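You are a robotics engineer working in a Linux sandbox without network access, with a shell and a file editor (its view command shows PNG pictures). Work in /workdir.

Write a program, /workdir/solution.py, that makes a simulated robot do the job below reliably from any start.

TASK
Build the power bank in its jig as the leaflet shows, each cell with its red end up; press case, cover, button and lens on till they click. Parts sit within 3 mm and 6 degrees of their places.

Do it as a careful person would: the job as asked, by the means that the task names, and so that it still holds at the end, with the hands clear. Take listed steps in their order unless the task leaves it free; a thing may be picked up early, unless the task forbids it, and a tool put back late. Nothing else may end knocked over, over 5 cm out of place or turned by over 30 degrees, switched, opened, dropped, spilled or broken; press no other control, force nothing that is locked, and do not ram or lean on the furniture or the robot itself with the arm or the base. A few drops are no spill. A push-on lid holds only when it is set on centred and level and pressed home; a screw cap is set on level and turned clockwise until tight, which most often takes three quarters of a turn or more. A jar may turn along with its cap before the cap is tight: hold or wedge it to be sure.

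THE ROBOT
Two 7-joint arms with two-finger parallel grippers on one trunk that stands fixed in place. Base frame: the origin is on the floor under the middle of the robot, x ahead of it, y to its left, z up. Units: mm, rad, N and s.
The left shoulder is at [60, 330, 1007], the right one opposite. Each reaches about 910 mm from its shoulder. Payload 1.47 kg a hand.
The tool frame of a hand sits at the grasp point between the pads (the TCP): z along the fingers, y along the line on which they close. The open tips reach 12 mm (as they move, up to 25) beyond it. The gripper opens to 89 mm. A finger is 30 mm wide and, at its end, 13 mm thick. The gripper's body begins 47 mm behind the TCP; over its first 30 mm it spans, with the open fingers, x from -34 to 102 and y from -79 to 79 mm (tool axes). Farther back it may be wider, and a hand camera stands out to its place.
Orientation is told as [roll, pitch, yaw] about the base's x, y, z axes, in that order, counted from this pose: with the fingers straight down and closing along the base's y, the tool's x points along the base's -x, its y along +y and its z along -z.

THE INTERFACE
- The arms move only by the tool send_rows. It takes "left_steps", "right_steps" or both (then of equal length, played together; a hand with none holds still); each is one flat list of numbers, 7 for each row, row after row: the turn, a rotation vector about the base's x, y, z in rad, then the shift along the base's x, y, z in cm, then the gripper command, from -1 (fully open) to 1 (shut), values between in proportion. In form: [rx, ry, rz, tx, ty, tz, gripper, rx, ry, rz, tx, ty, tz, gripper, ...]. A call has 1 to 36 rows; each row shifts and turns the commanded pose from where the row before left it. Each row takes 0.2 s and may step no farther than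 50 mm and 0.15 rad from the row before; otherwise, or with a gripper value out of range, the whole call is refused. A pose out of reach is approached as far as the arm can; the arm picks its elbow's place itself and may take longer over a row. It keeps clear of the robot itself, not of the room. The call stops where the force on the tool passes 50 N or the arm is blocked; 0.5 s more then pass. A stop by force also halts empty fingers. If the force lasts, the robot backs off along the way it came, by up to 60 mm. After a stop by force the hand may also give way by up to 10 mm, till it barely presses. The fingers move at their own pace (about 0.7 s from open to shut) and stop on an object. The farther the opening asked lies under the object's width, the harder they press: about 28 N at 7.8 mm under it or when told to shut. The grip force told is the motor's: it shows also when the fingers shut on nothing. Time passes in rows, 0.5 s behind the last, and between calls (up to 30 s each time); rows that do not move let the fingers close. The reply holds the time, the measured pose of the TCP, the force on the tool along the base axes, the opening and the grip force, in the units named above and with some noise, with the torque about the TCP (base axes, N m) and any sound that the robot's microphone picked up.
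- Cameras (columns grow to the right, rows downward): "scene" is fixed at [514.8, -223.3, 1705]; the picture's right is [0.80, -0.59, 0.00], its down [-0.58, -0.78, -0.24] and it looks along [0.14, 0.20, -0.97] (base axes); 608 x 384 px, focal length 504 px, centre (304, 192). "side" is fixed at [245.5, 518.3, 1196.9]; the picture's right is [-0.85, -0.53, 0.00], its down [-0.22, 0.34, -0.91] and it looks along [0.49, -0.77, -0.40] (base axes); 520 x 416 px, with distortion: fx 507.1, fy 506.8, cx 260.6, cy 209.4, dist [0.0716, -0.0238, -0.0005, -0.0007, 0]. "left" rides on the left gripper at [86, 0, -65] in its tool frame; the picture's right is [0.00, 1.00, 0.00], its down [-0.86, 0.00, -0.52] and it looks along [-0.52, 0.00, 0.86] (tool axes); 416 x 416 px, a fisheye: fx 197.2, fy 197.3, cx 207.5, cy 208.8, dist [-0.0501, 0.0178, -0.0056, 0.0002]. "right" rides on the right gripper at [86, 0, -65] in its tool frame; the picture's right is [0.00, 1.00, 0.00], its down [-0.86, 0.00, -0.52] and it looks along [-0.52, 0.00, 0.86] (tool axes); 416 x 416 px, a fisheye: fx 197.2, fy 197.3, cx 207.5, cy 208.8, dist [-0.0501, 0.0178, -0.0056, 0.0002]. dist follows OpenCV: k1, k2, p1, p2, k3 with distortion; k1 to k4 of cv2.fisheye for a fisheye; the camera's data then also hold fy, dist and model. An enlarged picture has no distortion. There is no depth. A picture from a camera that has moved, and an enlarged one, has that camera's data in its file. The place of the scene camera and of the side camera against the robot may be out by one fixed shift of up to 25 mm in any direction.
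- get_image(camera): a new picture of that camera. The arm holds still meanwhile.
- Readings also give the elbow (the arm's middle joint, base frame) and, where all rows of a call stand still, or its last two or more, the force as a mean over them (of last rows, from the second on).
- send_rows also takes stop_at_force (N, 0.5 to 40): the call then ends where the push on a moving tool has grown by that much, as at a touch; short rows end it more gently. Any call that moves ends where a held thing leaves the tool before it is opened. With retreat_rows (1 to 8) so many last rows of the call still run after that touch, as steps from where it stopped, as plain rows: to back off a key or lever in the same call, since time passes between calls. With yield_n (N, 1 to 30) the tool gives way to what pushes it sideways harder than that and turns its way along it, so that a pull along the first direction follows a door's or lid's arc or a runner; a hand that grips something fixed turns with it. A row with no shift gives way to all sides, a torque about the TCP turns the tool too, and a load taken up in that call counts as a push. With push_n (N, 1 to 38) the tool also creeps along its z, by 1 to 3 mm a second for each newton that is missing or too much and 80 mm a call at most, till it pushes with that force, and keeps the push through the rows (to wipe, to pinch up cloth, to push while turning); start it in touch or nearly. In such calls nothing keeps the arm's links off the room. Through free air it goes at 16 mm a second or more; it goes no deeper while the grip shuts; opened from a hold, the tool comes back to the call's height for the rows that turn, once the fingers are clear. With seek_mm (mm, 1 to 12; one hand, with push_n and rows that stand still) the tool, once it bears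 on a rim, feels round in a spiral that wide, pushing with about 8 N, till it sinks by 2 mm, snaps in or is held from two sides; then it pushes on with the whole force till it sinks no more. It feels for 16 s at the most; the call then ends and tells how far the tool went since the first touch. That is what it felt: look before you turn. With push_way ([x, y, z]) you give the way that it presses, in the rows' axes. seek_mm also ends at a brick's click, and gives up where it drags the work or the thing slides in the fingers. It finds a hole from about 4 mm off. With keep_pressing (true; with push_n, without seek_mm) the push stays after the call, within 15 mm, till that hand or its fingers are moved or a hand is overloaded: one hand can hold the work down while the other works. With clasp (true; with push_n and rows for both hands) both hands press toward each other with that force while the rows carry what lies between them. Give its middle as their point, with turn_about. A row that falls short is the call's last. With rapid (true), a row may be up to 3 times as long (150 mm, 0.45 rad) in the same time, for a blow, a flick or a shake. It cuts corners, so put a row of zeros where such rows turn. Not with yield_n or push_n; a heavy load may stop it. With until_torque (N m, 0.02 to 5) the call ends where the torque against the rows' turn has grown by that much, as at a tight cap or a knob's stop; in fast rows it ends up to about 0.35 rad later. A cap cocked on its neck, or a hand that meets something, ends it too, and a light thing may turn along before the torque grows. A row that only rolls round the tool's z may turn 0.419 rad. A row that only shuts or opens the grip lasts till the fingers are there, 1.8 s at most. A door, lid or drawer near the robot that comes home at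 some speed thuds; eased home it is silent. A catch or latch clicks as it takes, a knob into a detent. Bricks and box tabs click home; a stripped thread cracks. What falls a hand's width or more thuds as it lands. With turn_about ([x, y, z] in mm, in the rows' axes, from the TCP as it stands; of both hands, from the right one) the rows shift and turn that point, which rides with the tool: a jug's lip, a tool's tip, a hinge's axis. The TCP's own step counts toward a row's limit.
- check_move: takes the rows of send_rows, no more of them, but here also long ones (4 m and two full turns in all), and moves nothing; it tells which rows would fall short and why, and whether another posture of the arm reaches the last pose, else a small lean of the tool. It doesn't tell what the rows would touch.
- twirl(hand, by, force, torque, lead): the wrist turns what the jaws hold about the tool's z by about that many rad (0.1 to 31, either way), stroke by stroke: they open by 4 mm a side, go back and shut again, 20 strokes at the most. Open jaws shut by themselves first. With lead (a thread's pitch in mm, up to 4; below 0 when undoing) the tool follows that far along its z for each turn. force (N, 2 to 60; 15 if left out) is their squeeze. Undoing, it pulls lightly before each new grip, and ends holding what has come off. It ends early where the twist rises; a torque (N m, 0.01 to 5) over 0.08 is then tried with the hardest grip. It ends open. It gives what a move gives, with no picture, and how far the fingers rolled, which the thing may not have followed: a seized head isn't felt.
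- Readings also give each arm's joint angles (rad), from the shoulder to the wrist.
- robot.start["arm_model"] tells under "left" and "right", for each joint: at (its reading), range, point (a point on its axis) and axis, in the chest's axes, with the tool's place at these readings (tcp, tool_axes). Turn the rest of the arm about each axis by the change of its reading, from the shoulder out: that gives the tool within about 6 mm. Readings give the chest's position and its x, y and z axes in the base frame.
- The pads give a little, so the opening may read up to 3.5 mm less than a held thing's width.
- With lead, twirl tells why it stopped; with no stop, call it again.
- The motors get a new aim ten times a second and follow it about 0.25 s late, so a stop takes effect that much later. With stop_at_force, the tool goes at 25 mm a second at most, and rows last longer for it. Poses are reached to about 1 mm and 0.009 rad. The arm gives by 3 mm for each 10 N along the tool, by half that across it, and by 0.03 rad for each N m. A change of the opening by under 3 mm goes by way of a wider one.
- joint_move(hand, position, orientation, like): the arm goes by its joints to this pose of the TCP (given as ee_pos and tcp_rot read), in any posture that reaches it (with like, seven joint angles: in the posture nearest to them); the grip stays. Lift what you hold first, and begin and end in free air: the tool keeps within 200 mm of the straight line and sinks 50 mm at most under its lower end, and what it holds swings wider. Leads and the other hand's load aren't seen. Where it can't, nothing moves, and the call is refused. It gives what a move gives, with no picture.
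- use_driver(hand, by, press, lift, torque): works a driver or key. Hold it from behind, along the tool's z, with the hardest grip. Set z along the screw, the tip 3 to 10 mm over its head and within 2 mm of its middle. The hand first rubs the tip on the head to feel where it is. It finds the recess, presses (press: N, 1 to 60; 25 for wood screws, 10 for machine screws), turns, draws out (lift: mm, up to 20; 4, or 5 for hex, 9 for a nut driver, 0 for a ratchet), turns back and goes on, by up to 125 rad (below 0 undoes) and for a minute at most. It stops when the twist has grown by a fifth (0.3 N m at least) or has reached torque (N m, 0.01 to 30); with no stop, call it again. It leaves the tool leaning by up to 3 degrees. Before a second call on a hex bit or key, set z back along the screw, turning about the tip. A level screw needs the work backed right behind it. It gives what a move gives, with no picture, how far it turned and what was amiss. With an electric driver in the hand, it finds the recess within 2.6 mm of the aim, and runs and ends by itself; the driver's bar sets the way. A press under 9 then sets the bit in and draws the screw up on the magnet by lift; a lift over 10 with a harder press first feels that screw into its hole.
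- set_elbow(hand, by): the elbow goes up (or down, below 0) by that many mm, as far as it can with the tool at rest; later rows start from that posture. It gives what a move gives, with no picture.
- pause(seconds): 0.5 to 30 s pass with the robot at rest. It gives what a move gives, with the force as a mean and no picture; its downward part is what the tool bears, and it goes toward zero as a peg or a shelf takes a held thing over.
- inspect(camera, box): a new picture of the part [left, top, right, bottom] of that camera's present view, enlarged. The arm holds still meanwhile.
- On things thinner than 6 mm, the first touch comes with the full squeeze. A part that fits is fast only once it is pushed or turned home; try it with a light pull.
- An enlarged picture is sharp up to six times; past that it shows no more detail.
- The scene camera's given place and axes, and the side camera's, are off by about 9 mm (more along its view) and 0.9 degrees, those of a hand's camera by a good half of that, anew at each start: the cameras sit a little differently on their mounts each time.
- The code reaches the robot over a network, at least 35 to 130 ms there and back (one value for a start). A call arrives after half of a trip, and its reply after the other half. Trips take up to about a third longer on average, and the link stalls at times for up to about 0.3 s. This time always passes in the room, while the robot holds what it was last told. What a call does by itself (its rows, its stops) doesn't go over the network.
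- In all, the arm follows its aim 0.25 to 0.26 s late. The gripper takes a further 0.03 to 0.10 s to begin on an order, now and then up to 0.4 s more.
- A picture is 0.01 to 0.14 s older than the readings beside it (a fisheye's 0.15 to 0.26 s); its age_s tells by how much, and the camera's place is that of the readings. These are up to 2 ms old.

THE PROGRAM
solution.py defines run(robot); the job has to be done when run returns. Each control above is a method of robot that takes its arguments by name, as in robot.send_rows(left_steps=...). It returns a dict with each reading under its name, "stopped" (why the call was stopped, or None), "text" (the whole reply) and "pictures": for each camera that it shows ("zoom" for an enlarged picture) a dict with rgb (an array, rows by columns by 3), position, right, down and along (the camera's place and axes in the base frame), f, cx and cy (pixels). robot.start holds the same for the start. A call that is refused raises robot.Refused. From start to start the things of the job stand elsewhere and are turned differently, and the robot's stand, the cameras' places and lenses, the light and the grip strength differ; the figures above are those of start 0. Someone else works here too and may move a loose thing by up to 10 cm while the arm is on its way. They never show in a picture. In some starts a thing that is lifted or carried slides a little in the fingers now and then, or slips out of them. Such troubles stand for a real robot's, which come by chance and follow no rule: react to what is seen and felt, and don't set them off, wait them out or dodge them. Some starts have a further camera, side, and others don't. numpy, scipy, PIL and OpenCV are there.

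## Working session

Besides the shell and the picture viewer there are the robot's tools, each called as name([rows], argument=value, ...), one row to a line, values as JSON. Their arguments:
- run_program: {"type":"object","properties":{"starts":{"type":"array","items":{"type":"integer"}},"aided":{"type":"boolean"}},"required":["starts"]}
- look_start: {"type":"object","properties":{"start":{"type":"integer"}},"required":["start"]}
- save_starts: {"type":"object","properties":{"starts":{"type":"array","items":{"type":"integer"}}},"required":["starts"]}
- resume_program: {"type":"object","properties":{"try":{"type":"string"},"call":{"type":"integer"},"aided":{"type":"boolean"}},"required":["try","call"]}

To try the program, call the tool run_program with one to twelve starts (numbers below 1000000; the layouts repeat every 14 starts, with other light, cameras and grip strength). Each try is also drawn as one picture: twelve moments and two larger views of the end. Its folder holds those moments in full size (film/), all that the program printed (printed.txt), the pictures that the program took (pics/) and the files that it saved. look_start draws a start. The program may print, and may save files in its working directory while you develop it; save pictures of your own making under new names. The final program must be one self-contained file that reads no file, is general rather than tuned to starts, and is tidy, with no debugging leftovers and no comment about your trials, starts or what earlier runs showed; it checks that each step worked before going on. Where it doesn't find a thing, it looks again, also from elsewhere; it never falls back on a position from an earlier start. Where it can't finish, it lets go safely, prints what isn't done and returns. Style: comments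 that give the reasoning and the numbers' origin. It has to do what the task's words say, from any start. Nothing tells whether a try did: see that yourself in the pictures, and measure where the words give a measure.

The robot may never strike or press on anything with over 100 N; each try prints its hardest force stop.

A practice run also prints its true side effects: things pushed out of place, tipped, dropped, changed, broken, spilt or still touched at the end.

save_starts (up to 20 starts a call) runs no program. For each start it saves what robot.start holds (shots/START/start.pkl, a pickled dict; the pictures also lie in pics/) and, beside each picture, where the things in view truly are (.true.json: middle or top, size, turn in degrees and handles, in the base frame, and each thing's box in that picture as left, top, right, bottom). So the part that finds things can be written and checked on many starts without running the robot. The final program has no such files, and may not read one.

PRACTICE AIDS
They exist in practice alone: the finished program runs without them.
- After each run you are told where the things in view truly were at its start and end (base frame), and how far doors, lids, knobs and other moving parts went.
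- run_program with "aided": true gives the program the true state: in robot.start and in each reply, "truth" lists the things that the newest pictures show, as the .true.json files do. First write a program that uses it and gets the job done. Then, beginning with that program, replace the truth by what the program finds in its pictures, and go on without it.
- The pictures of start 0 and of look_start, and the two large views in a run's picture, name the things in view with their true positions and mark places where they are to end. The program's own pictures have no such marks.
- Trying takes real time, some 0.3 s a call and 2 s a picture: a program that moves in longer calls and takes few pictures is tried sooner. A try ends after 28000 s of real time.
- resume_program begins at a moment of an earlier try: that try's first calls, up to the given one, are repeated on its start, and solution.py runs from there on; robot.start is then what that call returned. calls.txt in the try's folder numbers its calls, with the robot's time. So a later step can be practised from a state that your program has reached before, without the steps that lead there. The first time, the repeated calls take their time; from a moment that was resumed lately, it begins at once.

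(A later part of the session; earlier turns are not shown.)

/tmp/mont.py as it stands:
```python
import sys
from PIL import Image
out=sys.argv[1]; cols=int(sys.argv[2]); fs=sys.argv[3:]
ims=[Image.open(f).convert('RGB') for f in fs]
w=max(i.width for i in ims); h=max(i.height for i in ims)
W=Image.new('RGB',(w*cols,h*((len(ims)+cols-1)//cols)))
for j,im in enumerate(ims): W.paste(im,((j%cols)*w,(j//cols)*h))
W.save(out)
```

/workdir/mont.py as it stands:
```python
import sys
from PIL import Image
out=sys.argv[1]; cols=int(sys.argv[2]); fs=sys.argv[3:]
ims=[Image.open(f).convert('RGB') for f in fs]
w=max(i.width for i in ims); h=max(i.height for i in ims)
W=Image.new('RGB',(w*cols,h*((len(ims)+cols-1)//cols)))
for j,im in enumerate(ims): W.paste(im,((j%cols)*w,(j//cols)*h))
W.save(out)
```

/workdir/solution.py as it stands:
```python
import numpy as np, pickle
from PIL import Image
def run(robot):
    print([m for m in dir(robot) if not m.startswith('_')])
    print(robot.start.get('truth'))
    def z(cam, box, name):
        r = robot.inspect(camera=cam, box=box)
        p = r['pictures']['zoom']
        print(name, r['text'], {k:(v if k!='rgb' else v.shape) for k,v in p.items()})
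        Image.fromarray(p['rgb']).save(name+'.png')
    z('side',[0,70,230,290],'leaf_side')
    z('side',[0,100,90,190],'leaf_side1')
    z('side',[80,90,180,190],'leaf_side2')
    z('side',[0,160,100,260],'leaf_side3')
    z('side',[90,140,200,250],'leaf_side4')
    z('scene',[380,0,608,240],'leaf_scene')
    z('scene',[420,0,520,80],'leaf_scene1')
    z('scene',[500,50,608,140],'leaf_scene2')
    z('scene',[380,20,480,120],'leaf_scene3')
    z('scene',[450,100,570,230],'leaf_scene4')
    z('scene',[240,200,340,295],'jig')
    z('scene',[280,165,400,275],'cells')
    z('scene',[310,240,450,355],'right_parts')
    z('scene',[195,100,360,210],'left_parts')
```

View /tmp/a.png

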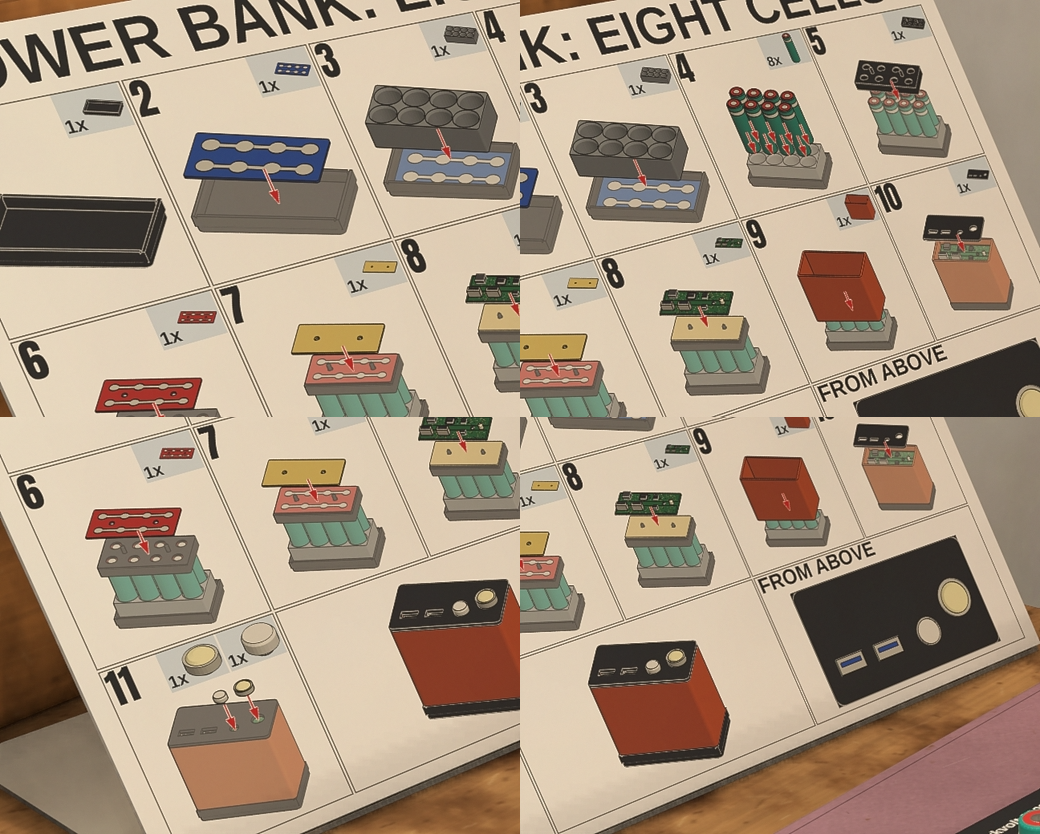

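View /tmp/b.png

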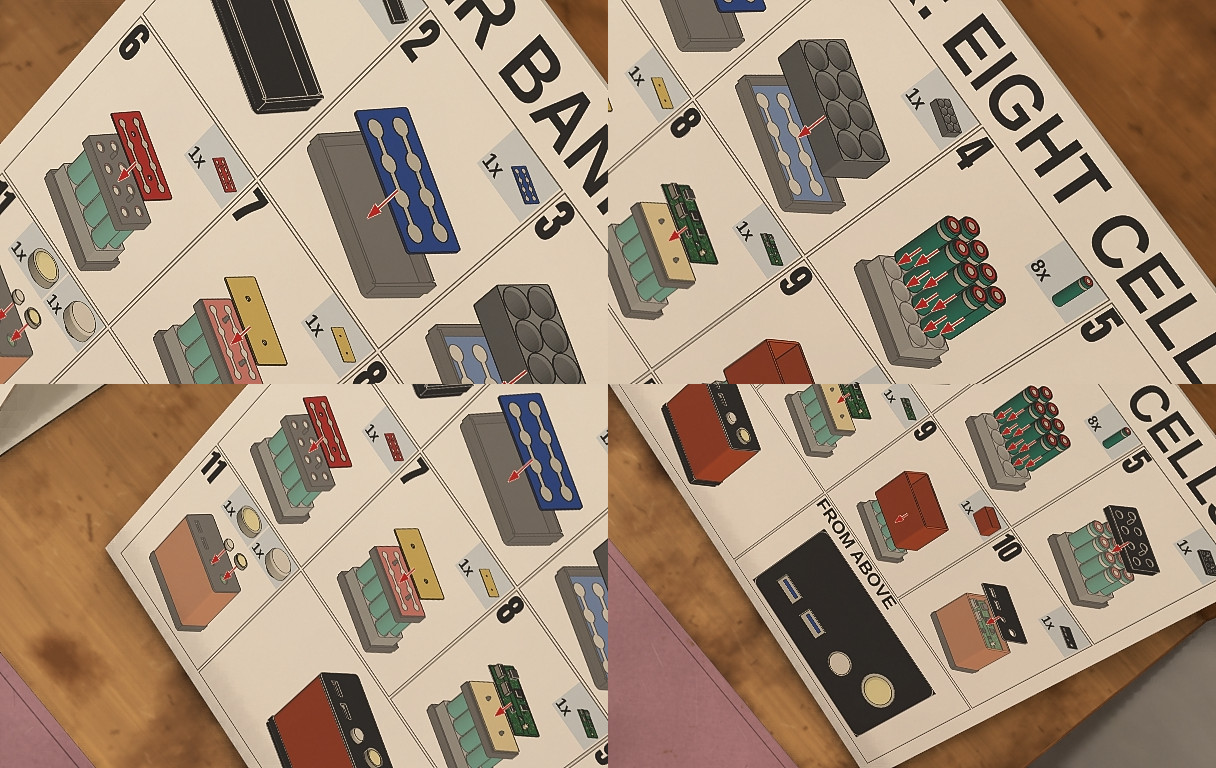

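View /tmp/c.png

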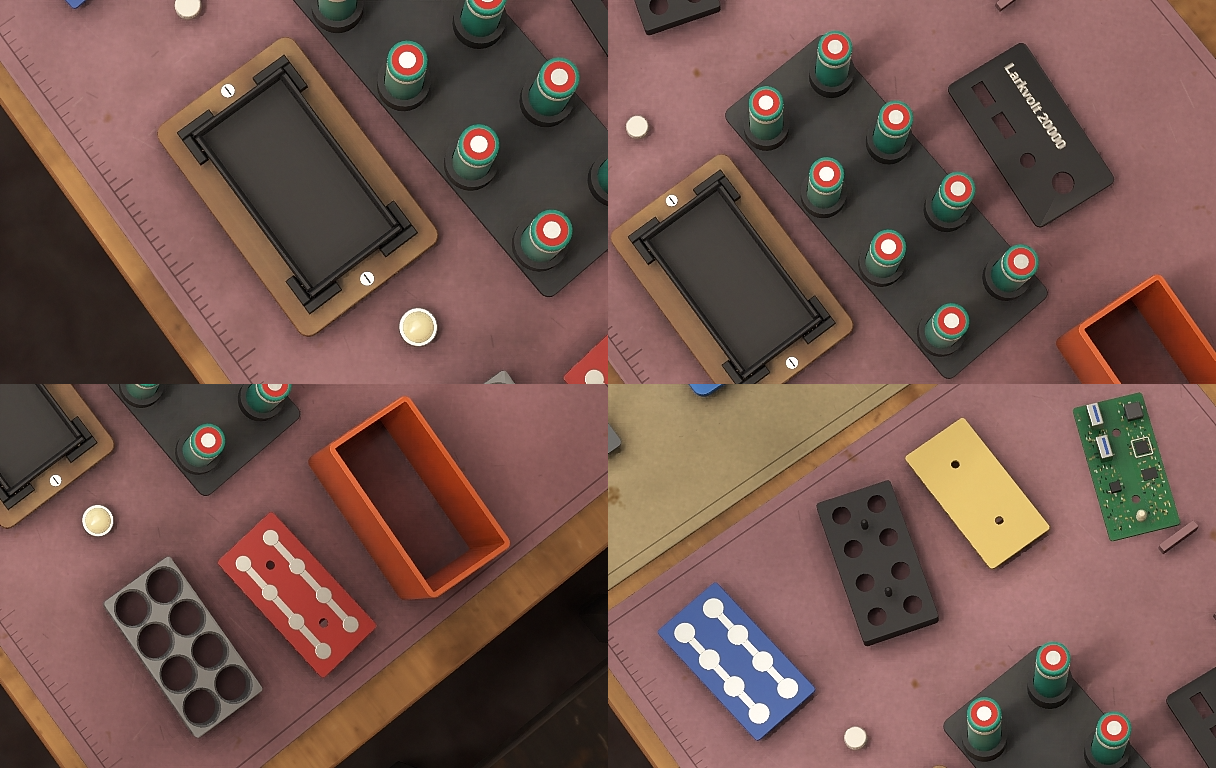

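```bash
cd /workdir; python3 -c "
import json,glob
for i in range(14):
    T={}
    for f in glob.glob(f'shots/{i}/pics/*.true.json'):
        for t in json.load(open(f))['things']:
            T[(t['name'],tuple(t['centre']))]=t
    print('--',i)
    cells=[t for t in T.values() if t['name']=='round cell']
    print('  cells',[(int(t['centre'][0]),int(t['centre'][1])) for t in cells],cells[0]['centre'][2],cells[0]['yaw'],set(t['tilt'] for t in cells))
    print('  '+'; '.join(f\"{t['name'][:6]} {[int(v) for v in t['centre']]} {t['yaw']:.0f} t{t['tilt']}\" for t in sorted(T.values(),key=lambda t:t['name']) if t['name']!='round cell'))
"
```

```text
-- 0
  cells [(707, -58), (710, -108), (712, -157), (715, -207), (659, -60), (662, -110), (665, -160), (667, -210)] 773.0 -87.0 {0}
  black  [672, 61, 747] -107 t0; blue c [573, 61, 745] -84 t0; grey c [593, -289, 748] -92 t0; insula [743, 60, 745] -90 t0; orange [738, -300, 774] -94 t0; power  [825, 23, 742] -112 t0; red co [663, -306, 745] -85 t0; top co [777, -152, 740] -95 t0
-- 1
  cells [(700, -51), (699, -101), (698, -151), (697, -201), (652, -50), (651, -100), (650, -150), (649, -200)] 773.0 -91.0 {0}
  black  [671, 62, 747] -80 t0; blue c [559, 64, 744] -87 t15; grey c [583, -298, 748] -91 t0; insula [754, 66, 745] -92 t0; orange [750, -298, 774] -91 t0; power  [774, -39, 742] -82 t0; red co [664, -297, 745] -98 t0; top co [820, -183, 740] -81 t0
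-- 2
  cells [(714, -55), (712, -105), (710, -155), (708, -205), (666, -53), (664, -103), (662, -153), (660, -203)] 773.0 -92.0 {0}
  black  [667, 65, 747] -77 t0; blue c [560, 58, 744] -86 t15; grey c [566, -296, 748] -85 t0; insula [745, 67, 745] -90 t0; orange [816, -298, 774] -83 t0; power  [809, -34, 749] -80 t20; red co [688, -306, 742] -94 t11; top co [782, -159, 740] -81 t0
-- 3
  cells [(708, -30), (715, -79), (722, -129), (730, -178), (660, -37), (668, -86), (675, -136), (682, -185)] 773.0 -82.0 {0}
  black  [640, 68, 747] -97 t0; blue c [564, 64, 745] -84 t0; grey c [575, -303, 748] -90 t0; insula [756, 68, 745] -97 t0; orange [729, -296, 774] -97 t0; power  [834, -58, 749] -98 t0; red co [660, -303, 745] -90 t0; top co [825, -224, 740] -109 t0
-- 4
  cells [(710, -35), (721, -84), (732, -133), (743, -182), (663, -46), (674, -95), (685, -144), (696, -192)] 773.0 -77.0 {0}
  black  [676, 55, 747] -81 t0; blue c [563, 61, 745] -87 t0; grey c [590, -295, 748] -92 t0; insula [754, 69, 745] -97 t0; orange [731, -284, 774] -87 t0; power  [818, 8, 746] -89 t5; red co [660, -303, 745] -90 t0; top co [839, -167, 740] -91 t0
-- 5
  cells [(726, -49), (729, -99), (732, -149), (735, -199), (678, -52), (681, -102), (684, -152), (687, -202)] 773.0 -86.0 {0}
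  black  [645, 56, 747] -99 t0; blue c [557, 57, 744] -85 t14; grey c [566, -299, 748] -94 t0; insula [733, 66, 745] -77 t0; orange [765, -301, 774] -93 t0; power  [844, -25, 747] -81 t13; red co [649, -301, 745] -102 t0; top co [804, -148, 740] -74 t0
-- 6
  cells [(709, -55), (715, -104), (721, -154), (726, -204), (661, -60), (667, -110), (673, -160), (679, -209)] 773.0 -83.0 {0}
  black  [669, 50, 747] -95 t0; blue c [594, 61, 744] -86 t14; grey c [569, -294, 748] -69 t0; insula [760, 70, 744] -92 t16; orange [776, -300, 774] -89 t0; power  [853, 1, 746] -90 t6; red co [666, -301, 745] -87 t0; top co [837, -173, 740] -78 t0
-- 7
  cells [(713, -26), (724, -75), (735, -124), (746, -173), (666, -37), (677, -86), (688, -134), (700, -183)] 773.0 -77.0 {0}
  black  [660, 67, 747] -90 t0; blue c [559, 66, 744] -94 t15; grey c [574, -299, 748] -104 t0; insula [746, 71, 745] -87 t0; orange [762, -296, 774] -83 t0; power  [817, -54, 749] -103 t0; red co [657, -276, 745] -80 t0; top co [842, -218, 740] -84 t0
-- 8
  cells [(700, -59), (708, -109), (716, -158), (723, -208), (652, -67), (660, -116), (668, -166), (676, -215)] 773.0 -81.0 {0}
  black  [650, 33, 747] -95 t0; blue c [565, 61, 745] -92 t0; grey c [586, -291, 748] -82 t0; insula [774, 57, 742] -101 t12; orange [755, -303, 774] -90 t0; power  [786, -59, 742] -90 t0; red co [675, -301, 744] -90 t18; top co [800, -168, 740] -90 t0
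-- 9
  cells [(737, -44), (733, -94), (730, -143), (726, -193), (689, -40), (686, -90), (682, -140), (678, -190)] 773.0 -94.0 {0}
  black  [668, 54, 747] -88 t0; blue c [578, 59, 745] -108 t0; grey c [592, -304, 748] -88 t0; insula [744, 72, 745] -89 t0; orange [747, -296, 774] -82 t0; power  [808, -60, 749] -74 t13; red co [675, -301, 744] -91 t16; top co [841, -198, 740] -95 t0
-- 10
  cells [(713, -49), (720, -99), (727, -148), (734, -198), (666, -56), (673, -106), (680, -155), (687, -205)] 773.0 -82.0 {0}
  black  [656, 61, 747] -81 t0; blue c [564, 64, 745] -104 t0; grey c [579, -292, 748] -81 t0; insula [748, 63, 745] -95 t0; orange [761, -293, 774] -90 t0; power  [819, 40, 742] -80 t0; red co [658, -299, 745] -89 t0; top co [830, -136, 740] -99 t0
-- 11
  cells [(701, -32), (711, -81), (722, -130), (733, -179), (654, -42), (665, -91), (675, -140), (686, -189)] 773.0 -78.0 {0}
  black  [679, 54, 747] -94 t0; blue c [564, 63, 745] -76 t0; grey c [565, -305, 748] -89 t0; insula [764, 68, 744] -85 t13; orange [755, -303, 774] -90 t0; power  [798, -53, 747] -88 t12; red co [681, -280, 743] -85 t14; top co [838, -243, 740] -85 t0
-- 12
  cells [(711, -41), (709, -91), (707, -141), (705, -191), (663, -39), (661, -89), (659, -139), (657, -189)] 773.0 -93.0 {0}
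  black  [653, 54, 747] -80 t0; blue c [573, 58, 745] -82 t0; grey c [569, -294, 748] -109 t0; insula [728, 69, 744] -83 t13; orange [764, -295, 774] -87 t0; power  [775, -59, 742] -75 t0; red co [649, -296, 745] -100 t0; top co [846, -195, 740] -94 t0
-- 13
  cells [(746, -59), (739, -109), (732, -158), (724, -208), (698, -52), (691, -102), (684, -151), (677, -201)] 773.0 -98.0 {0}
  black  [680, 41, 747] -88 t0; blue c [582, 68, 745] -90 t0; grey c [572, -306, 748] -88 t0; insula [745, 67, 745] -90 t0; orange [747, -298, 774] -87 t0; power  [817, -29, 749] -87 t10; red co [653, -300, 745] -94 t0; top co [819, -181, 740] -83 t0
```

View /workdir/runs/002_start0/film.png

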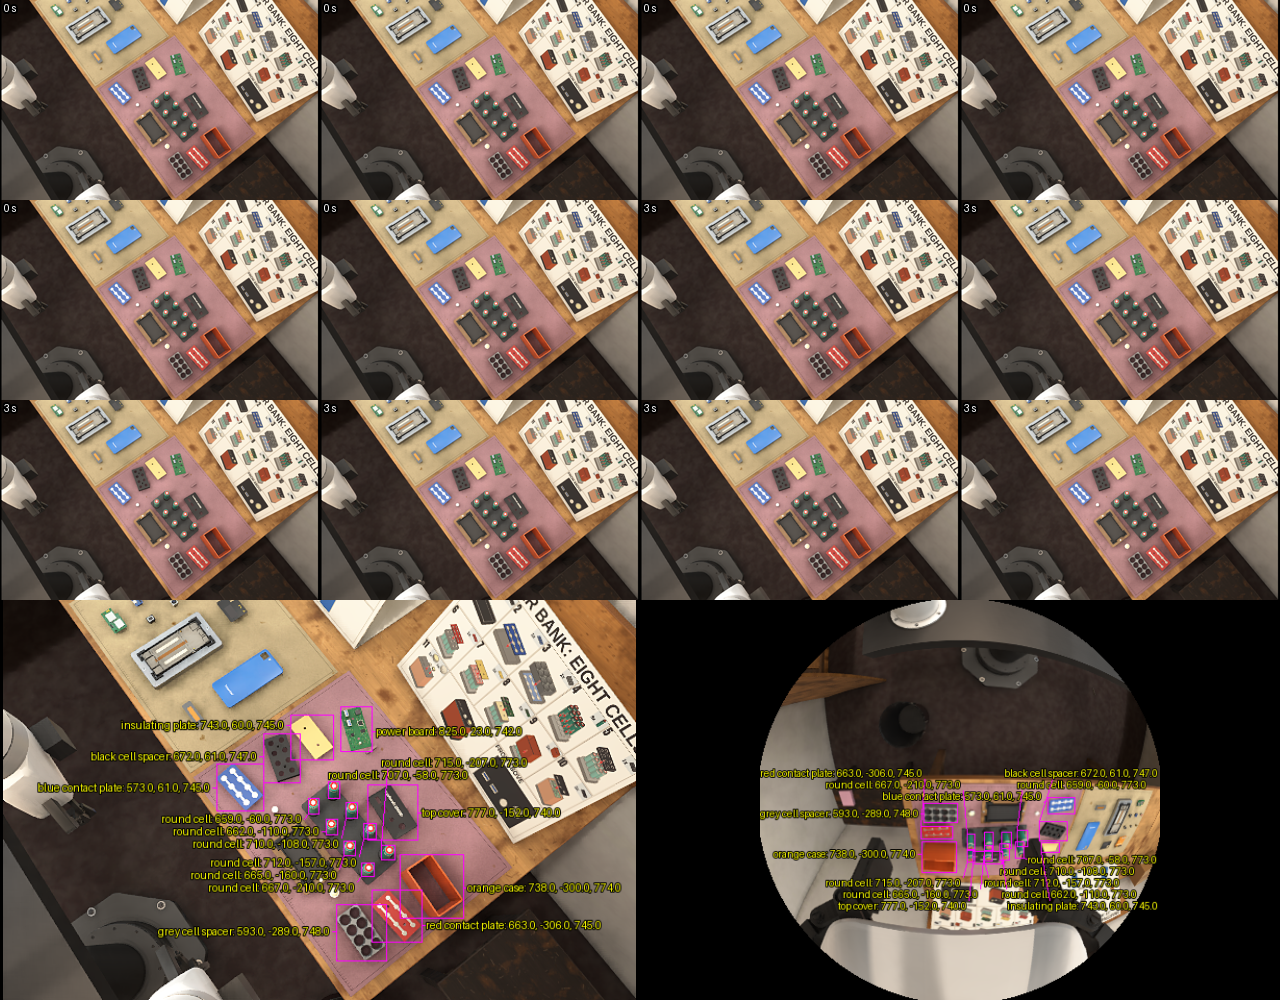

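```bash
cd /workdir
cat > dev0.py <<'EOF'
import numpy as np, pickle, time
from scipy.spatial.transform import Rotation as Rot
from PIL import Image
R0=np.diag([-1.,1,-1])
def rpy2R(r): return Rot.from_euler('xyz',r).as_matrix()@R0
class A:
    def __init__(s,robot):
        s.r=robot; s.last=robot.start; s.g={'left':-1,'right':-1}; s.log=[]
    def pose(s,h): return np.array(s.last[h+'_ee_pos']), rpy2R(s.last[h+'_tcp_rot'])
    def go(s,h,p,R=None,g=None,step=40,**kw):
        p0,Ra=s.pose(h)
        if R is None: R=Ra
        if g is not None: s.g[h]=g
        rv=Rot.from_matrix(R@Ra.T).as_rotvec(); d=np.array(p)-p0
        n=int(max(1,np.ceil(np.linalg.norm(d)/step),np.ceil(np.linalg.norm(rv)/0.14)))
        rows=[*(rv/n),*(d/n/10),s.g[h]]*n
        t=time.time()
        s.last=s.r.send_rows(**{h+'_steps':[float(v) for v in rows]},**kw)
        p1,R1=s.pose(h)
        print(h,'n',n,'err',np.round(p1-p,2),np.round(Rot.from_matrix(R1@R.T).as_rotvec(),4),'q',s.last[h+'_joint angles'],'stop',s.last['stopped'],list(s.last['pictures']),'t',s.last['time'],'real %.1f'%(time.time()-t))
        return s.last
    def zoom(s,cam,box,name):
        t=time.time()
        r=s.r.inspect(camera=cam,box=box); p=r['pictures']['zoom']
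        Image.fromarray(p['rgb']).save(name+'.png')
        s.log.append(dict(name=name,cam=cam,pic=p,pose=s.pose(cam) if cam in s.g else None))
        pickle.dump(s.log,open('log.pkl','wb'))
        return r
def ori(yaw,tilt=0):
    return Rot.from_euler('z',np.radians(yaw)).as_matrix()@Rot.from_euler('y',-np.radians(tilt)).as_matrix()@R0
EOF
cat dev0.py > solution.py; cat >> solution.py <<'EOF'
def run(robot):
    a=A(robot)
    r=a.go('right',[590,-125,900],ori(0))
    print(r['text'])
    a.go('right',[590,-125,900],ori(0))
    a.go('right',[590,-125,900],ori(0))
    r=a.zoom('right',[140,140,276,276],'z0')
    print(r['text'],{k:v for k,v in r.items() if k not in('pictures','text')},{k:v for k,v in r['pictures']['zoom'].items() if k!='rgb'})
    r=a.zoom('right',[160,80,260,180],'z1')
    print(r['text'],{k:v for k,v in r['pictures']['zoom'].items() if k!='rgb'})
    r=a.zoom('right',[260,120,320,180],'z2')
    print(r['text'],{k:v for k,v in r['pictures']['zoom'].items() if k!='rgb'})
    r=robot.get_image(camera='right')
    print(r['text'],{k:v for k,v in r['pictures']['right'].items() if k!='rgb'})
    a.go('right',[590,-125,850],ori(90))
    a.go('right',[590,-125,850],ori(90))
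    a.zoom('right',[130,100,286,256],'z3')
    a.go('right',[590,-125,850],ori(180))
    a.go('right',[590,-125,850],ori(180),g=0)
    a.zoom('right',[130,100,286,256],'z4')
    r=robot.get_image(camera='right')
    print(robot.check_move(right_steps=[0,0,0,30,0,0,0])['text'])
    print(robot.check_move(right_steps=[0,0,0,30,0,0,0]))
    print(robot.check_move(right_steps=[0,0,0,3,0,0,0]))
EOF
```

```text
(no output)
```

run_program(starts=[0])

```text
start 0: the program ran to its end; ended at 11 s after 17 calls; force stops 0; side effects: none; picture: runs/003_start0/film.png
truly, at the start (base frame, mm): blue contact plate middle [573.0, 61.0, 745.0], turned -84.0 degrees; grey cell spacer middle [593.0, -289.0, 748.0], turned -92.0 degrees; round cell middle [707.0, -58.0, 773.0], turned -87.0 degrees; round cell middle [710.0, -108.0, 773.0], turned -87.0 degrees; round cell middle [712.0, -157.0, 773.0], turned -87.0 degrees; round cell middle [715.0, -207.0, 773.0], turned -87.0 degrees; round cell middle [659.0, -60.0, 773.0], turned -87.0 degrees; round cell middle [662.0, -110.0, 773.0], turned -87.0 degrees; round cell middle [665.0, -160.0, 773.0], turned -87.0 degrees; round cell middle [667.0, -210.0, 773.0], turned -87.0 degrees; black cell spacer middle [672.0, 61.0, 747.0], turned -107.0 degrees; red contact plate middle [663.0, -306.0, 745.0], turned -85.0 degrees; insulating plate middle [743.0, 60.0, 745.0], turned -90.0 degrees; power board middle [825.0, 23.0, 742.0], turned -112.0 degrees; orange case middle [738.0, -300.0, 774.0], turned -94.0 degrees; top cover middle [777.0, -152.0, 740.0], turned -95.0 degrees
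truly, at the end (base frame, mm): blue contact plate middle [573.0, 61.0, 745.0], turned -84.0 degrees; grey cell spacer middle [593.0, -289.0, 748.0], turned -92.0 degrees; round cell middle [707.0, -58.0, 773.0], turned -87.0 degrees; round cell middle [710.0, -108.0, 773.0], turned -87.0 degrees; round cell middle [712.0, -157.0, 773.0], turned -87.0 degrees; round cell middle [715.0, -207.0, 773.0], turned -87.0 degrees; round cell middle [659.0, -60.0, 773.0], turned -87.0 degrees; round cell middle [662.0, -110.0, 773.0], turned -87.0 degrees; round cell middle [665.0, -160.0, 773.0], turned -87.0 degrees; round cell middle [667.0, -210.0, 773.0], turned -87.0 degrees; black cell spacer middle [672.0, 61.0, 747.0], turned -107.0 degrees; red contact plate middle [663.0, -306.0, 745.0], turned -85.0 degrees; insulating plate middle [743.0, 60.0, 745.0], turned -90.0 degrees; power board middle [825.0, 23.0, 742.0], turned -112.0 degrees; orange case middle [738.0, -300.0, 774.0], turned -94.0 degrees; top cover middle [777.0, -152.0, 740.0], turned -95.0 degrees
': array([ 0.5149, -0.0053, -0.8573]), 'f': 546.9, 'cx': 206.2, 'cy': 210.6, 'age_s': 0.196}
3.17 times; it has an f, cx and cy of its own {'position': array([ 504. , -124.3,  964.8]), 'right': array([-8.0e-04,  1.0e+00, -6.6e-03]), 'down': array([0.8574, 0.0041, 0.5148]), 'along': array([ 0.5148, -0.0053, -0.8574]), 'f': 624.5, 'cx': 197.4, 'cy': 507.9, 'age_s': 0.193}
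4.73 times; it has an f, cx and cy of its own {'position': array([ 504. , -124.3,  964.8]), 'right': array([-8.0e-04,  1.0e+00, -6.6e-03]), 'down': array([0.8574, 0.0041, 0.5148]), 'along': array([ 0.5148, -0.0053, -0.8574]), 'f': 932.0, 'cx': -257.5, 'cy': 543.9, 'age_s': 0.179}
taken {'position': array([ 504. , -124.3,  964.8]), 'right': array([-8.0e-04,  1.0e+00, -6.6e-03]), 'down': array([0.8574, 0.0042, 0.5148]), 'along': array([ 0.5148, -0.0053, -0.8574]), 'f': 197.2, 'cx': 207.5, 'cy': 208.8, 'fy': 197.3, 'dist': array([-0.0501,  0.0178, -0.0056,  0.0002]), 'model': 'fisheye', 'age_s': 0.186}
right n 12 err [-0.2 -1.1 17. ] [ 0.      0.     -0.5658] q [2.55, -1.541, -1.328, 1.667, -1.517, 1.808, -3.061] stop None [] t 7.3 real 2.7
right n 5 err [-0.2 -1.2 16.9] [-0.0025 -0.0014 -0.5678] q [2.55, -1.539, -1.33, 1.667, -1.517, 1.81, -3.06] stop None [] t 8.0 real 1.3
right n 16 err [-0.3 -1.1 16.9] [-1.0000e-03 -3.3000e-03 -2.1386e+00] q [2.55, -1.539, -1.328, 1.667, -1.515, 1.81, -3.06] stop None [] t 9.0 real 1.0
right n 16 err [-0.3 -1.1 16.9] [-1.0000e-03 -3.3000e-03 -2.1386e+00] q [2.55, -1.539, -1.328, 1.667, -1.515, 1.81, -3.06] stop None [] t 10.2 real 1.1
right hand would fall short: row 1 (row 1: joint 7 at its end (1 is at the shoulder); short by 296.0 mm and 0.017 rad; no clear posture reaches the last pose from here)
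{'stopped': None, 'text': 'right hand would fall short: row 1 (row 1: joint 7 at its end (1 is at the shoulder); short by 296.0 mm and 0.017 rad; no clear posture reaches the last pose from here)', 'right hand would fall short': 'row 1 (row 1: joint 7 at its end (1 is at the shoulder); short by 296.0 mm and 0.017 rad; no clear posture reaches the last pose from here)', 'pictures': {}}
{'stopped': None, 'text': 'right hand would fall short: row 1 (row 1: joint 7 at its end (1 is at the shoulder); short by 26.0 mm and 0.0 rad; another posture of the arm reaches the last pose)', 'right hand would fall short': 'row 1 (row 1: joint 7 at its end (1 is at the shoulder); short by 26.0 mm and 0.0 rad; another posture of the arm reaches the last pose)', 'pictures': {}}
```

```bash
cd /workdir/runs/003_start0; cat printed.txt | cut -c1-900 | head -50; cat calls.txt | cut -c1-200; ls pics; python3 /tmp/mont.py /tmp/a.png 3 z0.png z1.png z2.png z3.png z4.png pics/*7_right.png
```

```text
right n 8 err [-0.5  0.5 -0.9] [0.002 0.    0.002] q [2.705, -0.618, -2.136, 1.705, -0.567, 1.14, -2.41] stop None [] t 2.5 real 2.6
time: 2.5
left_ee_pos: [379.3, 98.1, 1068.0]
left_tcp_rot: [0.0, 0.0, 0.0]
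left_force: [0.1, 0.8, 0.4]
left_ft_torque: [-0.03, 0.02, 0.01]
left_opening: 88.7
left_finger_force: 0.0
left_joint angles: [0.757, -0.288, -0.11, 2.046, -0.031, 1.382, -2.484]
left_elbow: [38.6, 357.1, 1301.6]
right_ee_pos: [589.5, -124.5, 899.1]
right_tcp_rot: [0.002, 0.0, 0.002]
right_force: [0.6, -0.2, 0.4]
right_ft_torque: [-0.01, 0.03, 0.0]
right_opening: 88.9
right_finger_force: 0.0
right_joint angles: [2.705, -0.618, -2.136, 1.705, -0.567, 1.14, -2.41]
right_elbow: [253.7, -370.3, 1230.3]
right joints allow a turn about the tool's z of: [5.585, -0.873]
chest position: [0.1, -0.0, 1006.9]
chest axes: [[1.0, 0.0001, 0.0], [-0.0001, 1.0, 0.0], [0.0, 0.0, 1.0]]
right n 1 err [ 0.3 -0.3  1.2] [ 0.002 -0.003  0.   ] q [2.702, -0.616, -2.133, 1.703, -0.567, 1.141, -2.412] stop None [] t 3.3 real 0.9
right n 1 err [-0.2  0.7 -0.1] [-0.005  0.002  0.   ] q [2.712, -0.621, -2.138, 1.696, -0.571, 1.15, -2.407] stop None [] t 4.0 real 0.8
2.77 times; it has an f, cx and cy of its own {'stopped': None, '2.77 times; it has an f, cx and cy of its own': ''} {'position': array([ 504. , -124.3,  964.8]), 'right': array([-7.0e-04,  1.0e+00, -6.6e-03]), 'down': array([0.8573, 0.0041, 0.5149]), 'along': array([ 0.5149, -0.0053, -0.8573]), 'f': 546.9, 'cx': 206.2, 'cy': 210.6, 'age_s': 0.196}
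3.17 times; it has an f, cx and cy of its own {'position': array([ 504. , -124.3,  964.8]), 'right': array([-8.0e-04,  1.0e+00, -6.6e-03]), 'down': array([0.8574, 0.0041, 0.5148]), 'along': array([ 0.5148, -0.0053, -0.8574]), 'f': 624.5, 'cx': 197.4, 'cy': 507.9, 'age_s': 0.193}
4.73 times; it has an f, cx and cy of its own {'position': array([ 504. , -124.3,  964.8]), 'right': array([-8.0e-04,  1.0e+00, -6.6e-03]), 'down': array([0.8574, 0.0041, 0.5148]), 'along': array([ 0.5148, -0.0053, -0.8574]), 'f': 932.0, 'cx': -257.5, 'cy': 543.9, 'age_s': 0.179}
taken {'position': array([ 504. , -124.3,  964.8]), 'right': array([-8.0e-04,  1.0e+00, -6.6e-03]), 'down': array([0.8574, 0.0042, 0.5148]), 'along': array([ 0.5148, -0.0053, -0.8574]), 'f': 197.2, 'cx': 207.5, 'cy': 208.8, 'fy': 197.3, 'dist': array([-0.0501,  0.0178, -0.0056,  0.0002]), 'model': 'fisheye', 'age_s': 0.186}
right n 12 err [-0.2 -1.1 17. ] [ 0.      0.     -0.5658] q [2.55, -1.541, -1.328, 1.667, -1.517, 1.808, -3.061] stop None [] t 7.3 real 2.7
right n 5 err [-0.2 -1.2 16.9] [-0.0025 -0.0014 -0.5678] q [2.55, -1.539, -1.33, 1.667, -1.517, 1.81, -3.06] stop None [] t 8.0 real 1.3
right n 16 err [-0.3 -1.1 16.9] [-1.0000e-03 -3.3000e-03 -2.1386e+00] q [2.55, -1.539, -1.328, 1.667, -1.515, 1.81, -3.06] stop None [] t 9.0 real 1.0
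right n 16 err [-0.3 -1.1 16.9] [-1.0000e-03 -3.3000e-03 -2.1386e+00] q [2.55, -1.539, -1.328, 1.667, -1.515, 1.81, -3.06] stop None [] t 10.2 real 1.1
right hand would fall short: row 1 (row 1: joint 7 at its end (1 is at the shoulder); short by 296.0 mm and 0.017 rad; no clear posture reaches the last pose from here)
{'stopped': None, 'text': 'right hand would fall short: row 1 (row 1: joint 7 at its end (1 is at the shoulder); short by 296.0 mm and 0.017 rad; no clear posture reaches the last pose from here)', 'right hand would fall short': 'row 1 (row 1: joint 7 at its end (1 is at the shoulder); short by 296.0 mm and 0.017 rad; no clear posture reaches the last pose from here)', 'pictures': {}}
{'stopped': None, 'text': 'right hand would fall short: row 1 (row 1: joint 7 at its end (1 is at the shoulder); short by 26.0 mm and 0.0 rad; another posture of the arm reaches the last pose)', 'right hand would fall short': 'row 1 (row 1: joint 7 at its end (1 is at the shoulder); short by 26.0 mm and 0.0 rad; another posture of the arm reaches the last pose)', 'pictures': {}}
1 2.5 s send_rows
2 3.3 s send_rows
3 4.0 s send_rows
4 4.1 s inspect
5 4.3 s inspect
6 4.5 s inspect
7 4.8 s get_image
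8 7.3 s send_rows
9 8.0 s send_rows
10 8.0 s inspect
11 9.0 s send_rows
12 10.2 s send_rows
13 10.3 s inspect
14 10.5 s get_image
15 10.6 s check_move
16 10.6 s check_move
17 10.7 s check_move
000_left.json
000_left.png
000_right.json
000_right.png
000_scene.json
000_scene.png
000_side.json
000_side.png
004_zoom.json
004_zoom.png
005_zoom.json
005_zoom.png
006_zoom.json
006_zoom.png
007_right.json
007_right.png
011_zoom.json
011_zoom.png
014_zoom.json
014_zoom.png
015_right.json
015_right.png
```

View /tmp/a.png

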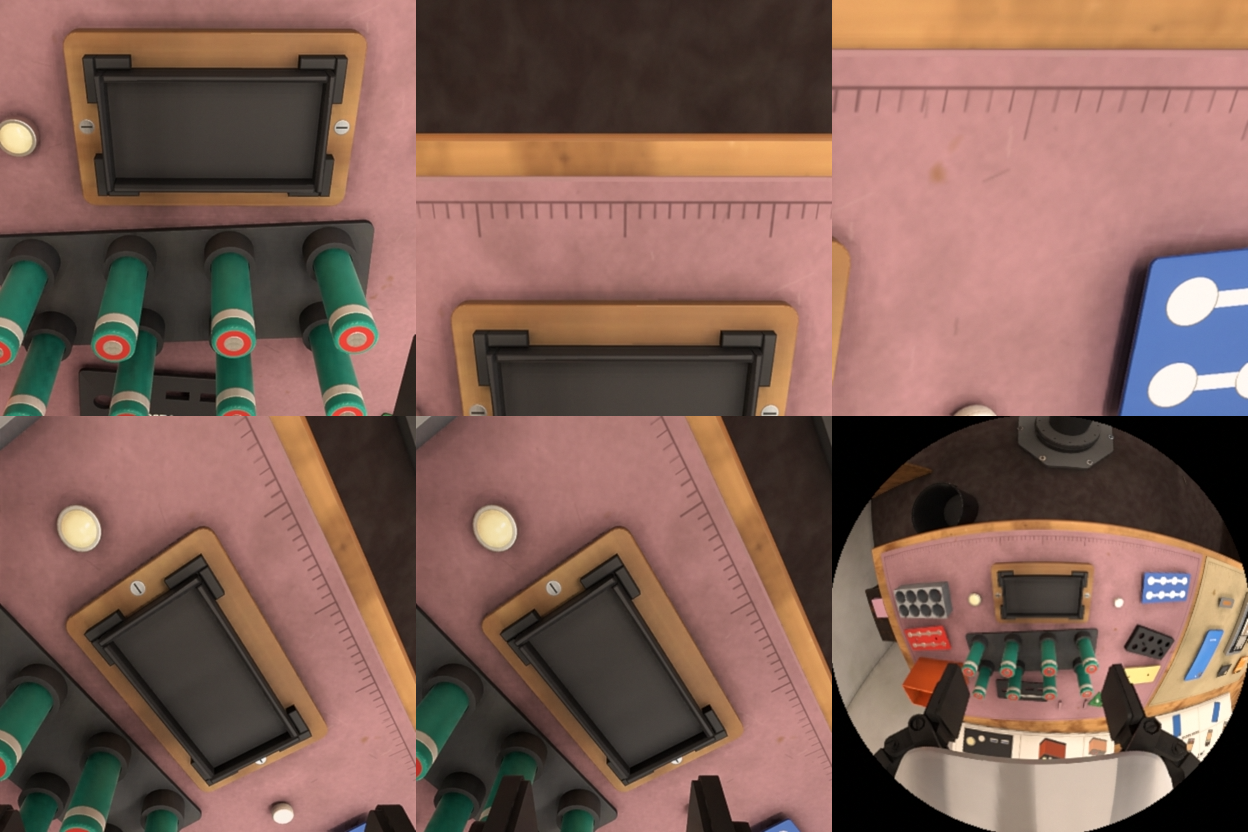

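```bash
cd /workdir; cat dev0.py > solution.py; cat >> solution.py <<'EOF'
def run(robot):
    a=A(robot)
    a.go('right',[590,-125,900],ori(0))
    def step(d,n=1,extra=0,rv=(0,0,0),**kw):
        p0,Ra=a.pose('right')
        rows=[*(np.array(rv)/n),*(np.array(d)/10/n),-1]*n+[0,0,0,0,0,0,-1]*extra
        a.last=robot.send_rows(right_steps=[float(v) for v in rows],**kw)
        p1,R1=a.pose('right')
        print(d,rv,n,extra,'moved',np.round(p1-p0,2),np.round(Rot.from_matrix(R1@Ra.T).as_rotvec(),4),'at',p1,a.last['time'],a.last['right_force'])
    for i in range(4): step([0,0,0])
    for i in range(3):
        a.last=robot.pause(seconds=0.5); print('pause',a.pose('right')[0],a.last['right_tcp_rot'],a.last['right_force'])
    for i in range(5): step([0.3,0,0])
    for i in range(5): step([-0.3,0,0])
    for i in range(4): step([0,1,0])
    for i in range(4): step([0,-1,0],extra=3)
    for i in range(4): step([0,0,-5],extra=1)
    for i in range(2): step([0,0,10],n=5)
    for i in range(2): step([0,0,-10],n=5,stop_at_force=5)
    for i in range(2): step([0,0,0],rv=(0.005,0,0))
    for i in range(2): step([0,0,0],rv=(0,0,0.005))
    for i in range(3): step([0,0,0],n=5)
    for i in range(2):
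        step([40,0,0],n=1); step([0,0,0]); step([-40,0,0],n=1); step([0,0,0])
EOF
```

```text
(no output)
```

run_program(starts=[0])

```text
start 0: the program ran to its end; ended at 48 s after 49 calls; force stops 0; side effects: none; picture: runs/004_start0/film.png
truly, at the start (base frame, mm): blue contact plate middle [573.0, 61.0, 745.0], turned -84.0 degrees; grey cell spacer middle [593.0, -289.0, 748.0], turned -92.0 degrees; round cell middle [707.0, -58.0, 773.0], turned -87.0 degrees; round cell middle [710.0, -108.0, 773.0], turned -87.0 degrees; round cell middle [712.0, -157.0, 773.0], turned -87.0 degrees; round cell middle [715.0, -207.0, 773.0], turned -87.0 degrees; round cell middle [659.0, -60.0, 773.0], turned -87.0 degrees; round cell middle [662.0, -110.0, 773.0], turned -87.0 degrees; round cell middle [665.0, -160.0, 773.0], turned -87.0 degrees; round cell middle [667.0, -210.0, 773.0], turned -87.0 degrees; black cell spacer middle [672.0, 61.0, 747.0], turned -107.0 degrees; red contact plate middle [663.0, -306.0, 745.0], turned -85.0 degrees; insulating plate middle [743.0, 60.0, 745.0], turned -90.0 degrees; power board middle [825.0, 23.0, 742.0], turned -112.0 degrees; orange case middle [738.0, -300.0, 774.0], turned -94.0 degrees; top cover middle [777.0, -152.0, 740.0], turned -95.0 degrees
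truly, at the end (base frame, mm): blue contact plate middle [573.0, 61.0, 745.0], turned -84.0 degrees; grey cell spacer middle [593.0, -289.0, 748.0], turned -92.0 degrees; round cell middle [707.0, -58.0, 773.0], turned -87.0 degrees; round cell middle [710.0, -108.0, 773.0], turned -87.0 degrees; round cell middle [712.0, -157.0, 773.0], turned -87.0 degrees; round cell middle [715.0, -207.0, 773.0], turned -87.0 degrees; round cell middle [659.0, -60.0, 773.0], turned -87.0 degrees; round cell middle [662.0, -110.0, 773.0], turned -87.0 degrees; round cell middle [665.0, -160.0, 773.0], turned -87.0 degrees; round cell middle [667.0, -210.0, 773.0], turned -87.0 degrees; black cell spacer middle [672.0, 61.0, 747.0], turned -107.0 degrees; red contact plate middle [663.0, -306.0, 745.0], turned -85.0 degrees; insulating plate middle [743.0, 60.0, 745.0], turned -90.0 degrees; power board middle [825.0, 23.0, 742.0], turned -112.0 degrees; orange case middle [738.0, -300.0, 774.0], turned -94.0 degrees; top cover middle [777.0, -152.0, 740.0], turned -95.0 degrees
0, 0) 1 1 moved [-1.1 -0.1 -5.6] [0. 0. 0.] at [ 589.5 -125.   889.9] 26.4 [-0.6, 0.5, 0.2]
[0, 0, -5] (0, 0, 0) 1 1 moved [ 0.6  0.7 -4.3] [0. 0. 0.] at [ 590.1 -124.3  885.6] 27.3 [0.7, 0.0, 0.2]
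[0, 0, -5] (0, 0, 0) 1 1 moved [-0.1  0.  -5.3] [0. 0. 0.] at [ 590.  -124.3  880.3] 28.3 [0.3, 0.3, 0.0]
[0, 0, 10] (0, 0, 0) 5 0 moved [ 0.4 -0.7  9.7] [ 0.    -0.001  0.   ] at [ 590.4 -125.   890. ] 29.8 [0.3, -0.5, -0.3]
[0, 0, 10] (0, 0, 0) 5 0 moved [-0.1  0.8 10.1] [-0.002  0.001 -0.   ] at [ 590.3 -124.2  900.1] 31.4 [0.6, 0.7, -0.2]
[0, 0, -10] (0, 0, 0) 5 0 moved [ -0.3  -1.2 -10.3] [ 0.002 -0.     0.   ] at [ 590.  -125.4  889.8] 32.9 [1.0, 0.8, -0.5]
[0, 0, -10] (0, 0, 0) 5 0 moved [ 0.4  0.5 -9.3] [0. 0. 0.] at [ 590.4 -124.9  880.5] 34.5 [0.1, -0.4, 0.6]
[0, 0, 0] (0.005, 0, 0) 1 0 moved [-0.3  0.2  0. ] [0. 0. 0.] at [ 590.1 -124.7  880.5] 35.2 [0.5, 0.9, -0.4]
[0, 0, 0] (0.005, 0, 0) 1 0 moved [0.1 0.  0.1] [0. 0. 0.] at [ 590.2 -124.7  880.6] 36.0 [0.1, -0.3, -0.1]
[0, 0, 0] (0, 0, 0.005) 1 0 moved [0. 0. 0.] [0. 0. 0.] at [ 590.2 -124.7  880.6] 36.7 [0.3, -0.1, -0.1]
[0, 0, 0] (0, 0, 0.005) 1 0 moved [-0.1 -0.4 -0.2] [ 0.006 -0.002  0.007] at [ 590.1 -125.1  880.4] 37.5 [0.3, -0.4, 0.6]
[0, 0, 0] (0, 0, 0) 5 0 moved [-0.1  0.1 -0.2] [-0.     0.002 -0.   ] at [ 590.  -125.   880.2] 39.0 [0.3, 0.7, 0.2]
[0, 0, 0] (0, 0, 0) 5 0 moved [ 0.1 -0.1  0. ] [0. 0. 0.] at [ 590.1 -125.1  880.2] 40.6 [-0.4, -0.6, -0.4]
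[0, 0, 0] (0, 0, 0) 5 0 moved [-0.1  0.1  0. ] [0. 0. 0.] at [ 590.  -125.   880.2] 42.1 [0.1, 0.5, -0.3]
[40, 0, 0] (0, 0, 0) 1 0 moved [39.2 -0.8 -0.3] [ 0.002  0.004 -0.   ] at [ 629.2 -125.8  879.9] 42.9 [-0.1, -0.2, 0.2]
[0, 0, 0] (0, 0, 0) 1 0 moved [ 0.  -0.3  0.1] [-0.002 -0.004  0.   ] at [ 629.2 -126.1  880. ] 43.6 [0.6, -0.4, -0.4]
[-40, 0, 0] (0, 0, 0) 1 0 moved [-39.1   1.8  -1. ] [ 0.    -0.002  0.   ] at [ 590.1 -124.3  879. ] 44.5 [0.3, -0.2, 0.7]
[0, 0, 0] (0, 0, 0) 1 0 moved [ 0.2 -0.3 -0.2] [-0.     0.002 -0.   ] at [ 590.3 -124.6  878.8] 45.3 [-0.8, -0.7, -0.6]
[40, 0, 0] (0, 0, 0) 1 0 moved [39.9 -0.4  1.5] [0.002 0.002 0.   ] at [ 630.2 -125.   880.3] 46.0 [0.1, 0.3, 0.1]
[0, 0, 0] (0, 0, 0) 1 0 moved [-0.1 -0.4 -0.3] [-0.002 -0.002 -0.   ] at [ 630.1 -125.4  880. ] 46.8 [0.4, 0.4, 0.6]
[-40, 0, 0] (0, 0, 0) 1 0 moved [-39.6  -0.7  -0.8] [ 0.    -0.003 -0.002] at [ 590.5 -126.1  879.2] 47.5 [-0.9, -1.4, -0.4]
[0, 0, 0] (0, 0, 0) 1 0 moved [0.1 1.1 0.9] [0.001 0.003 0.002] at [ 590.6 -125.   880.1] 48.2 [0.2, 0.4, 0.0]
```

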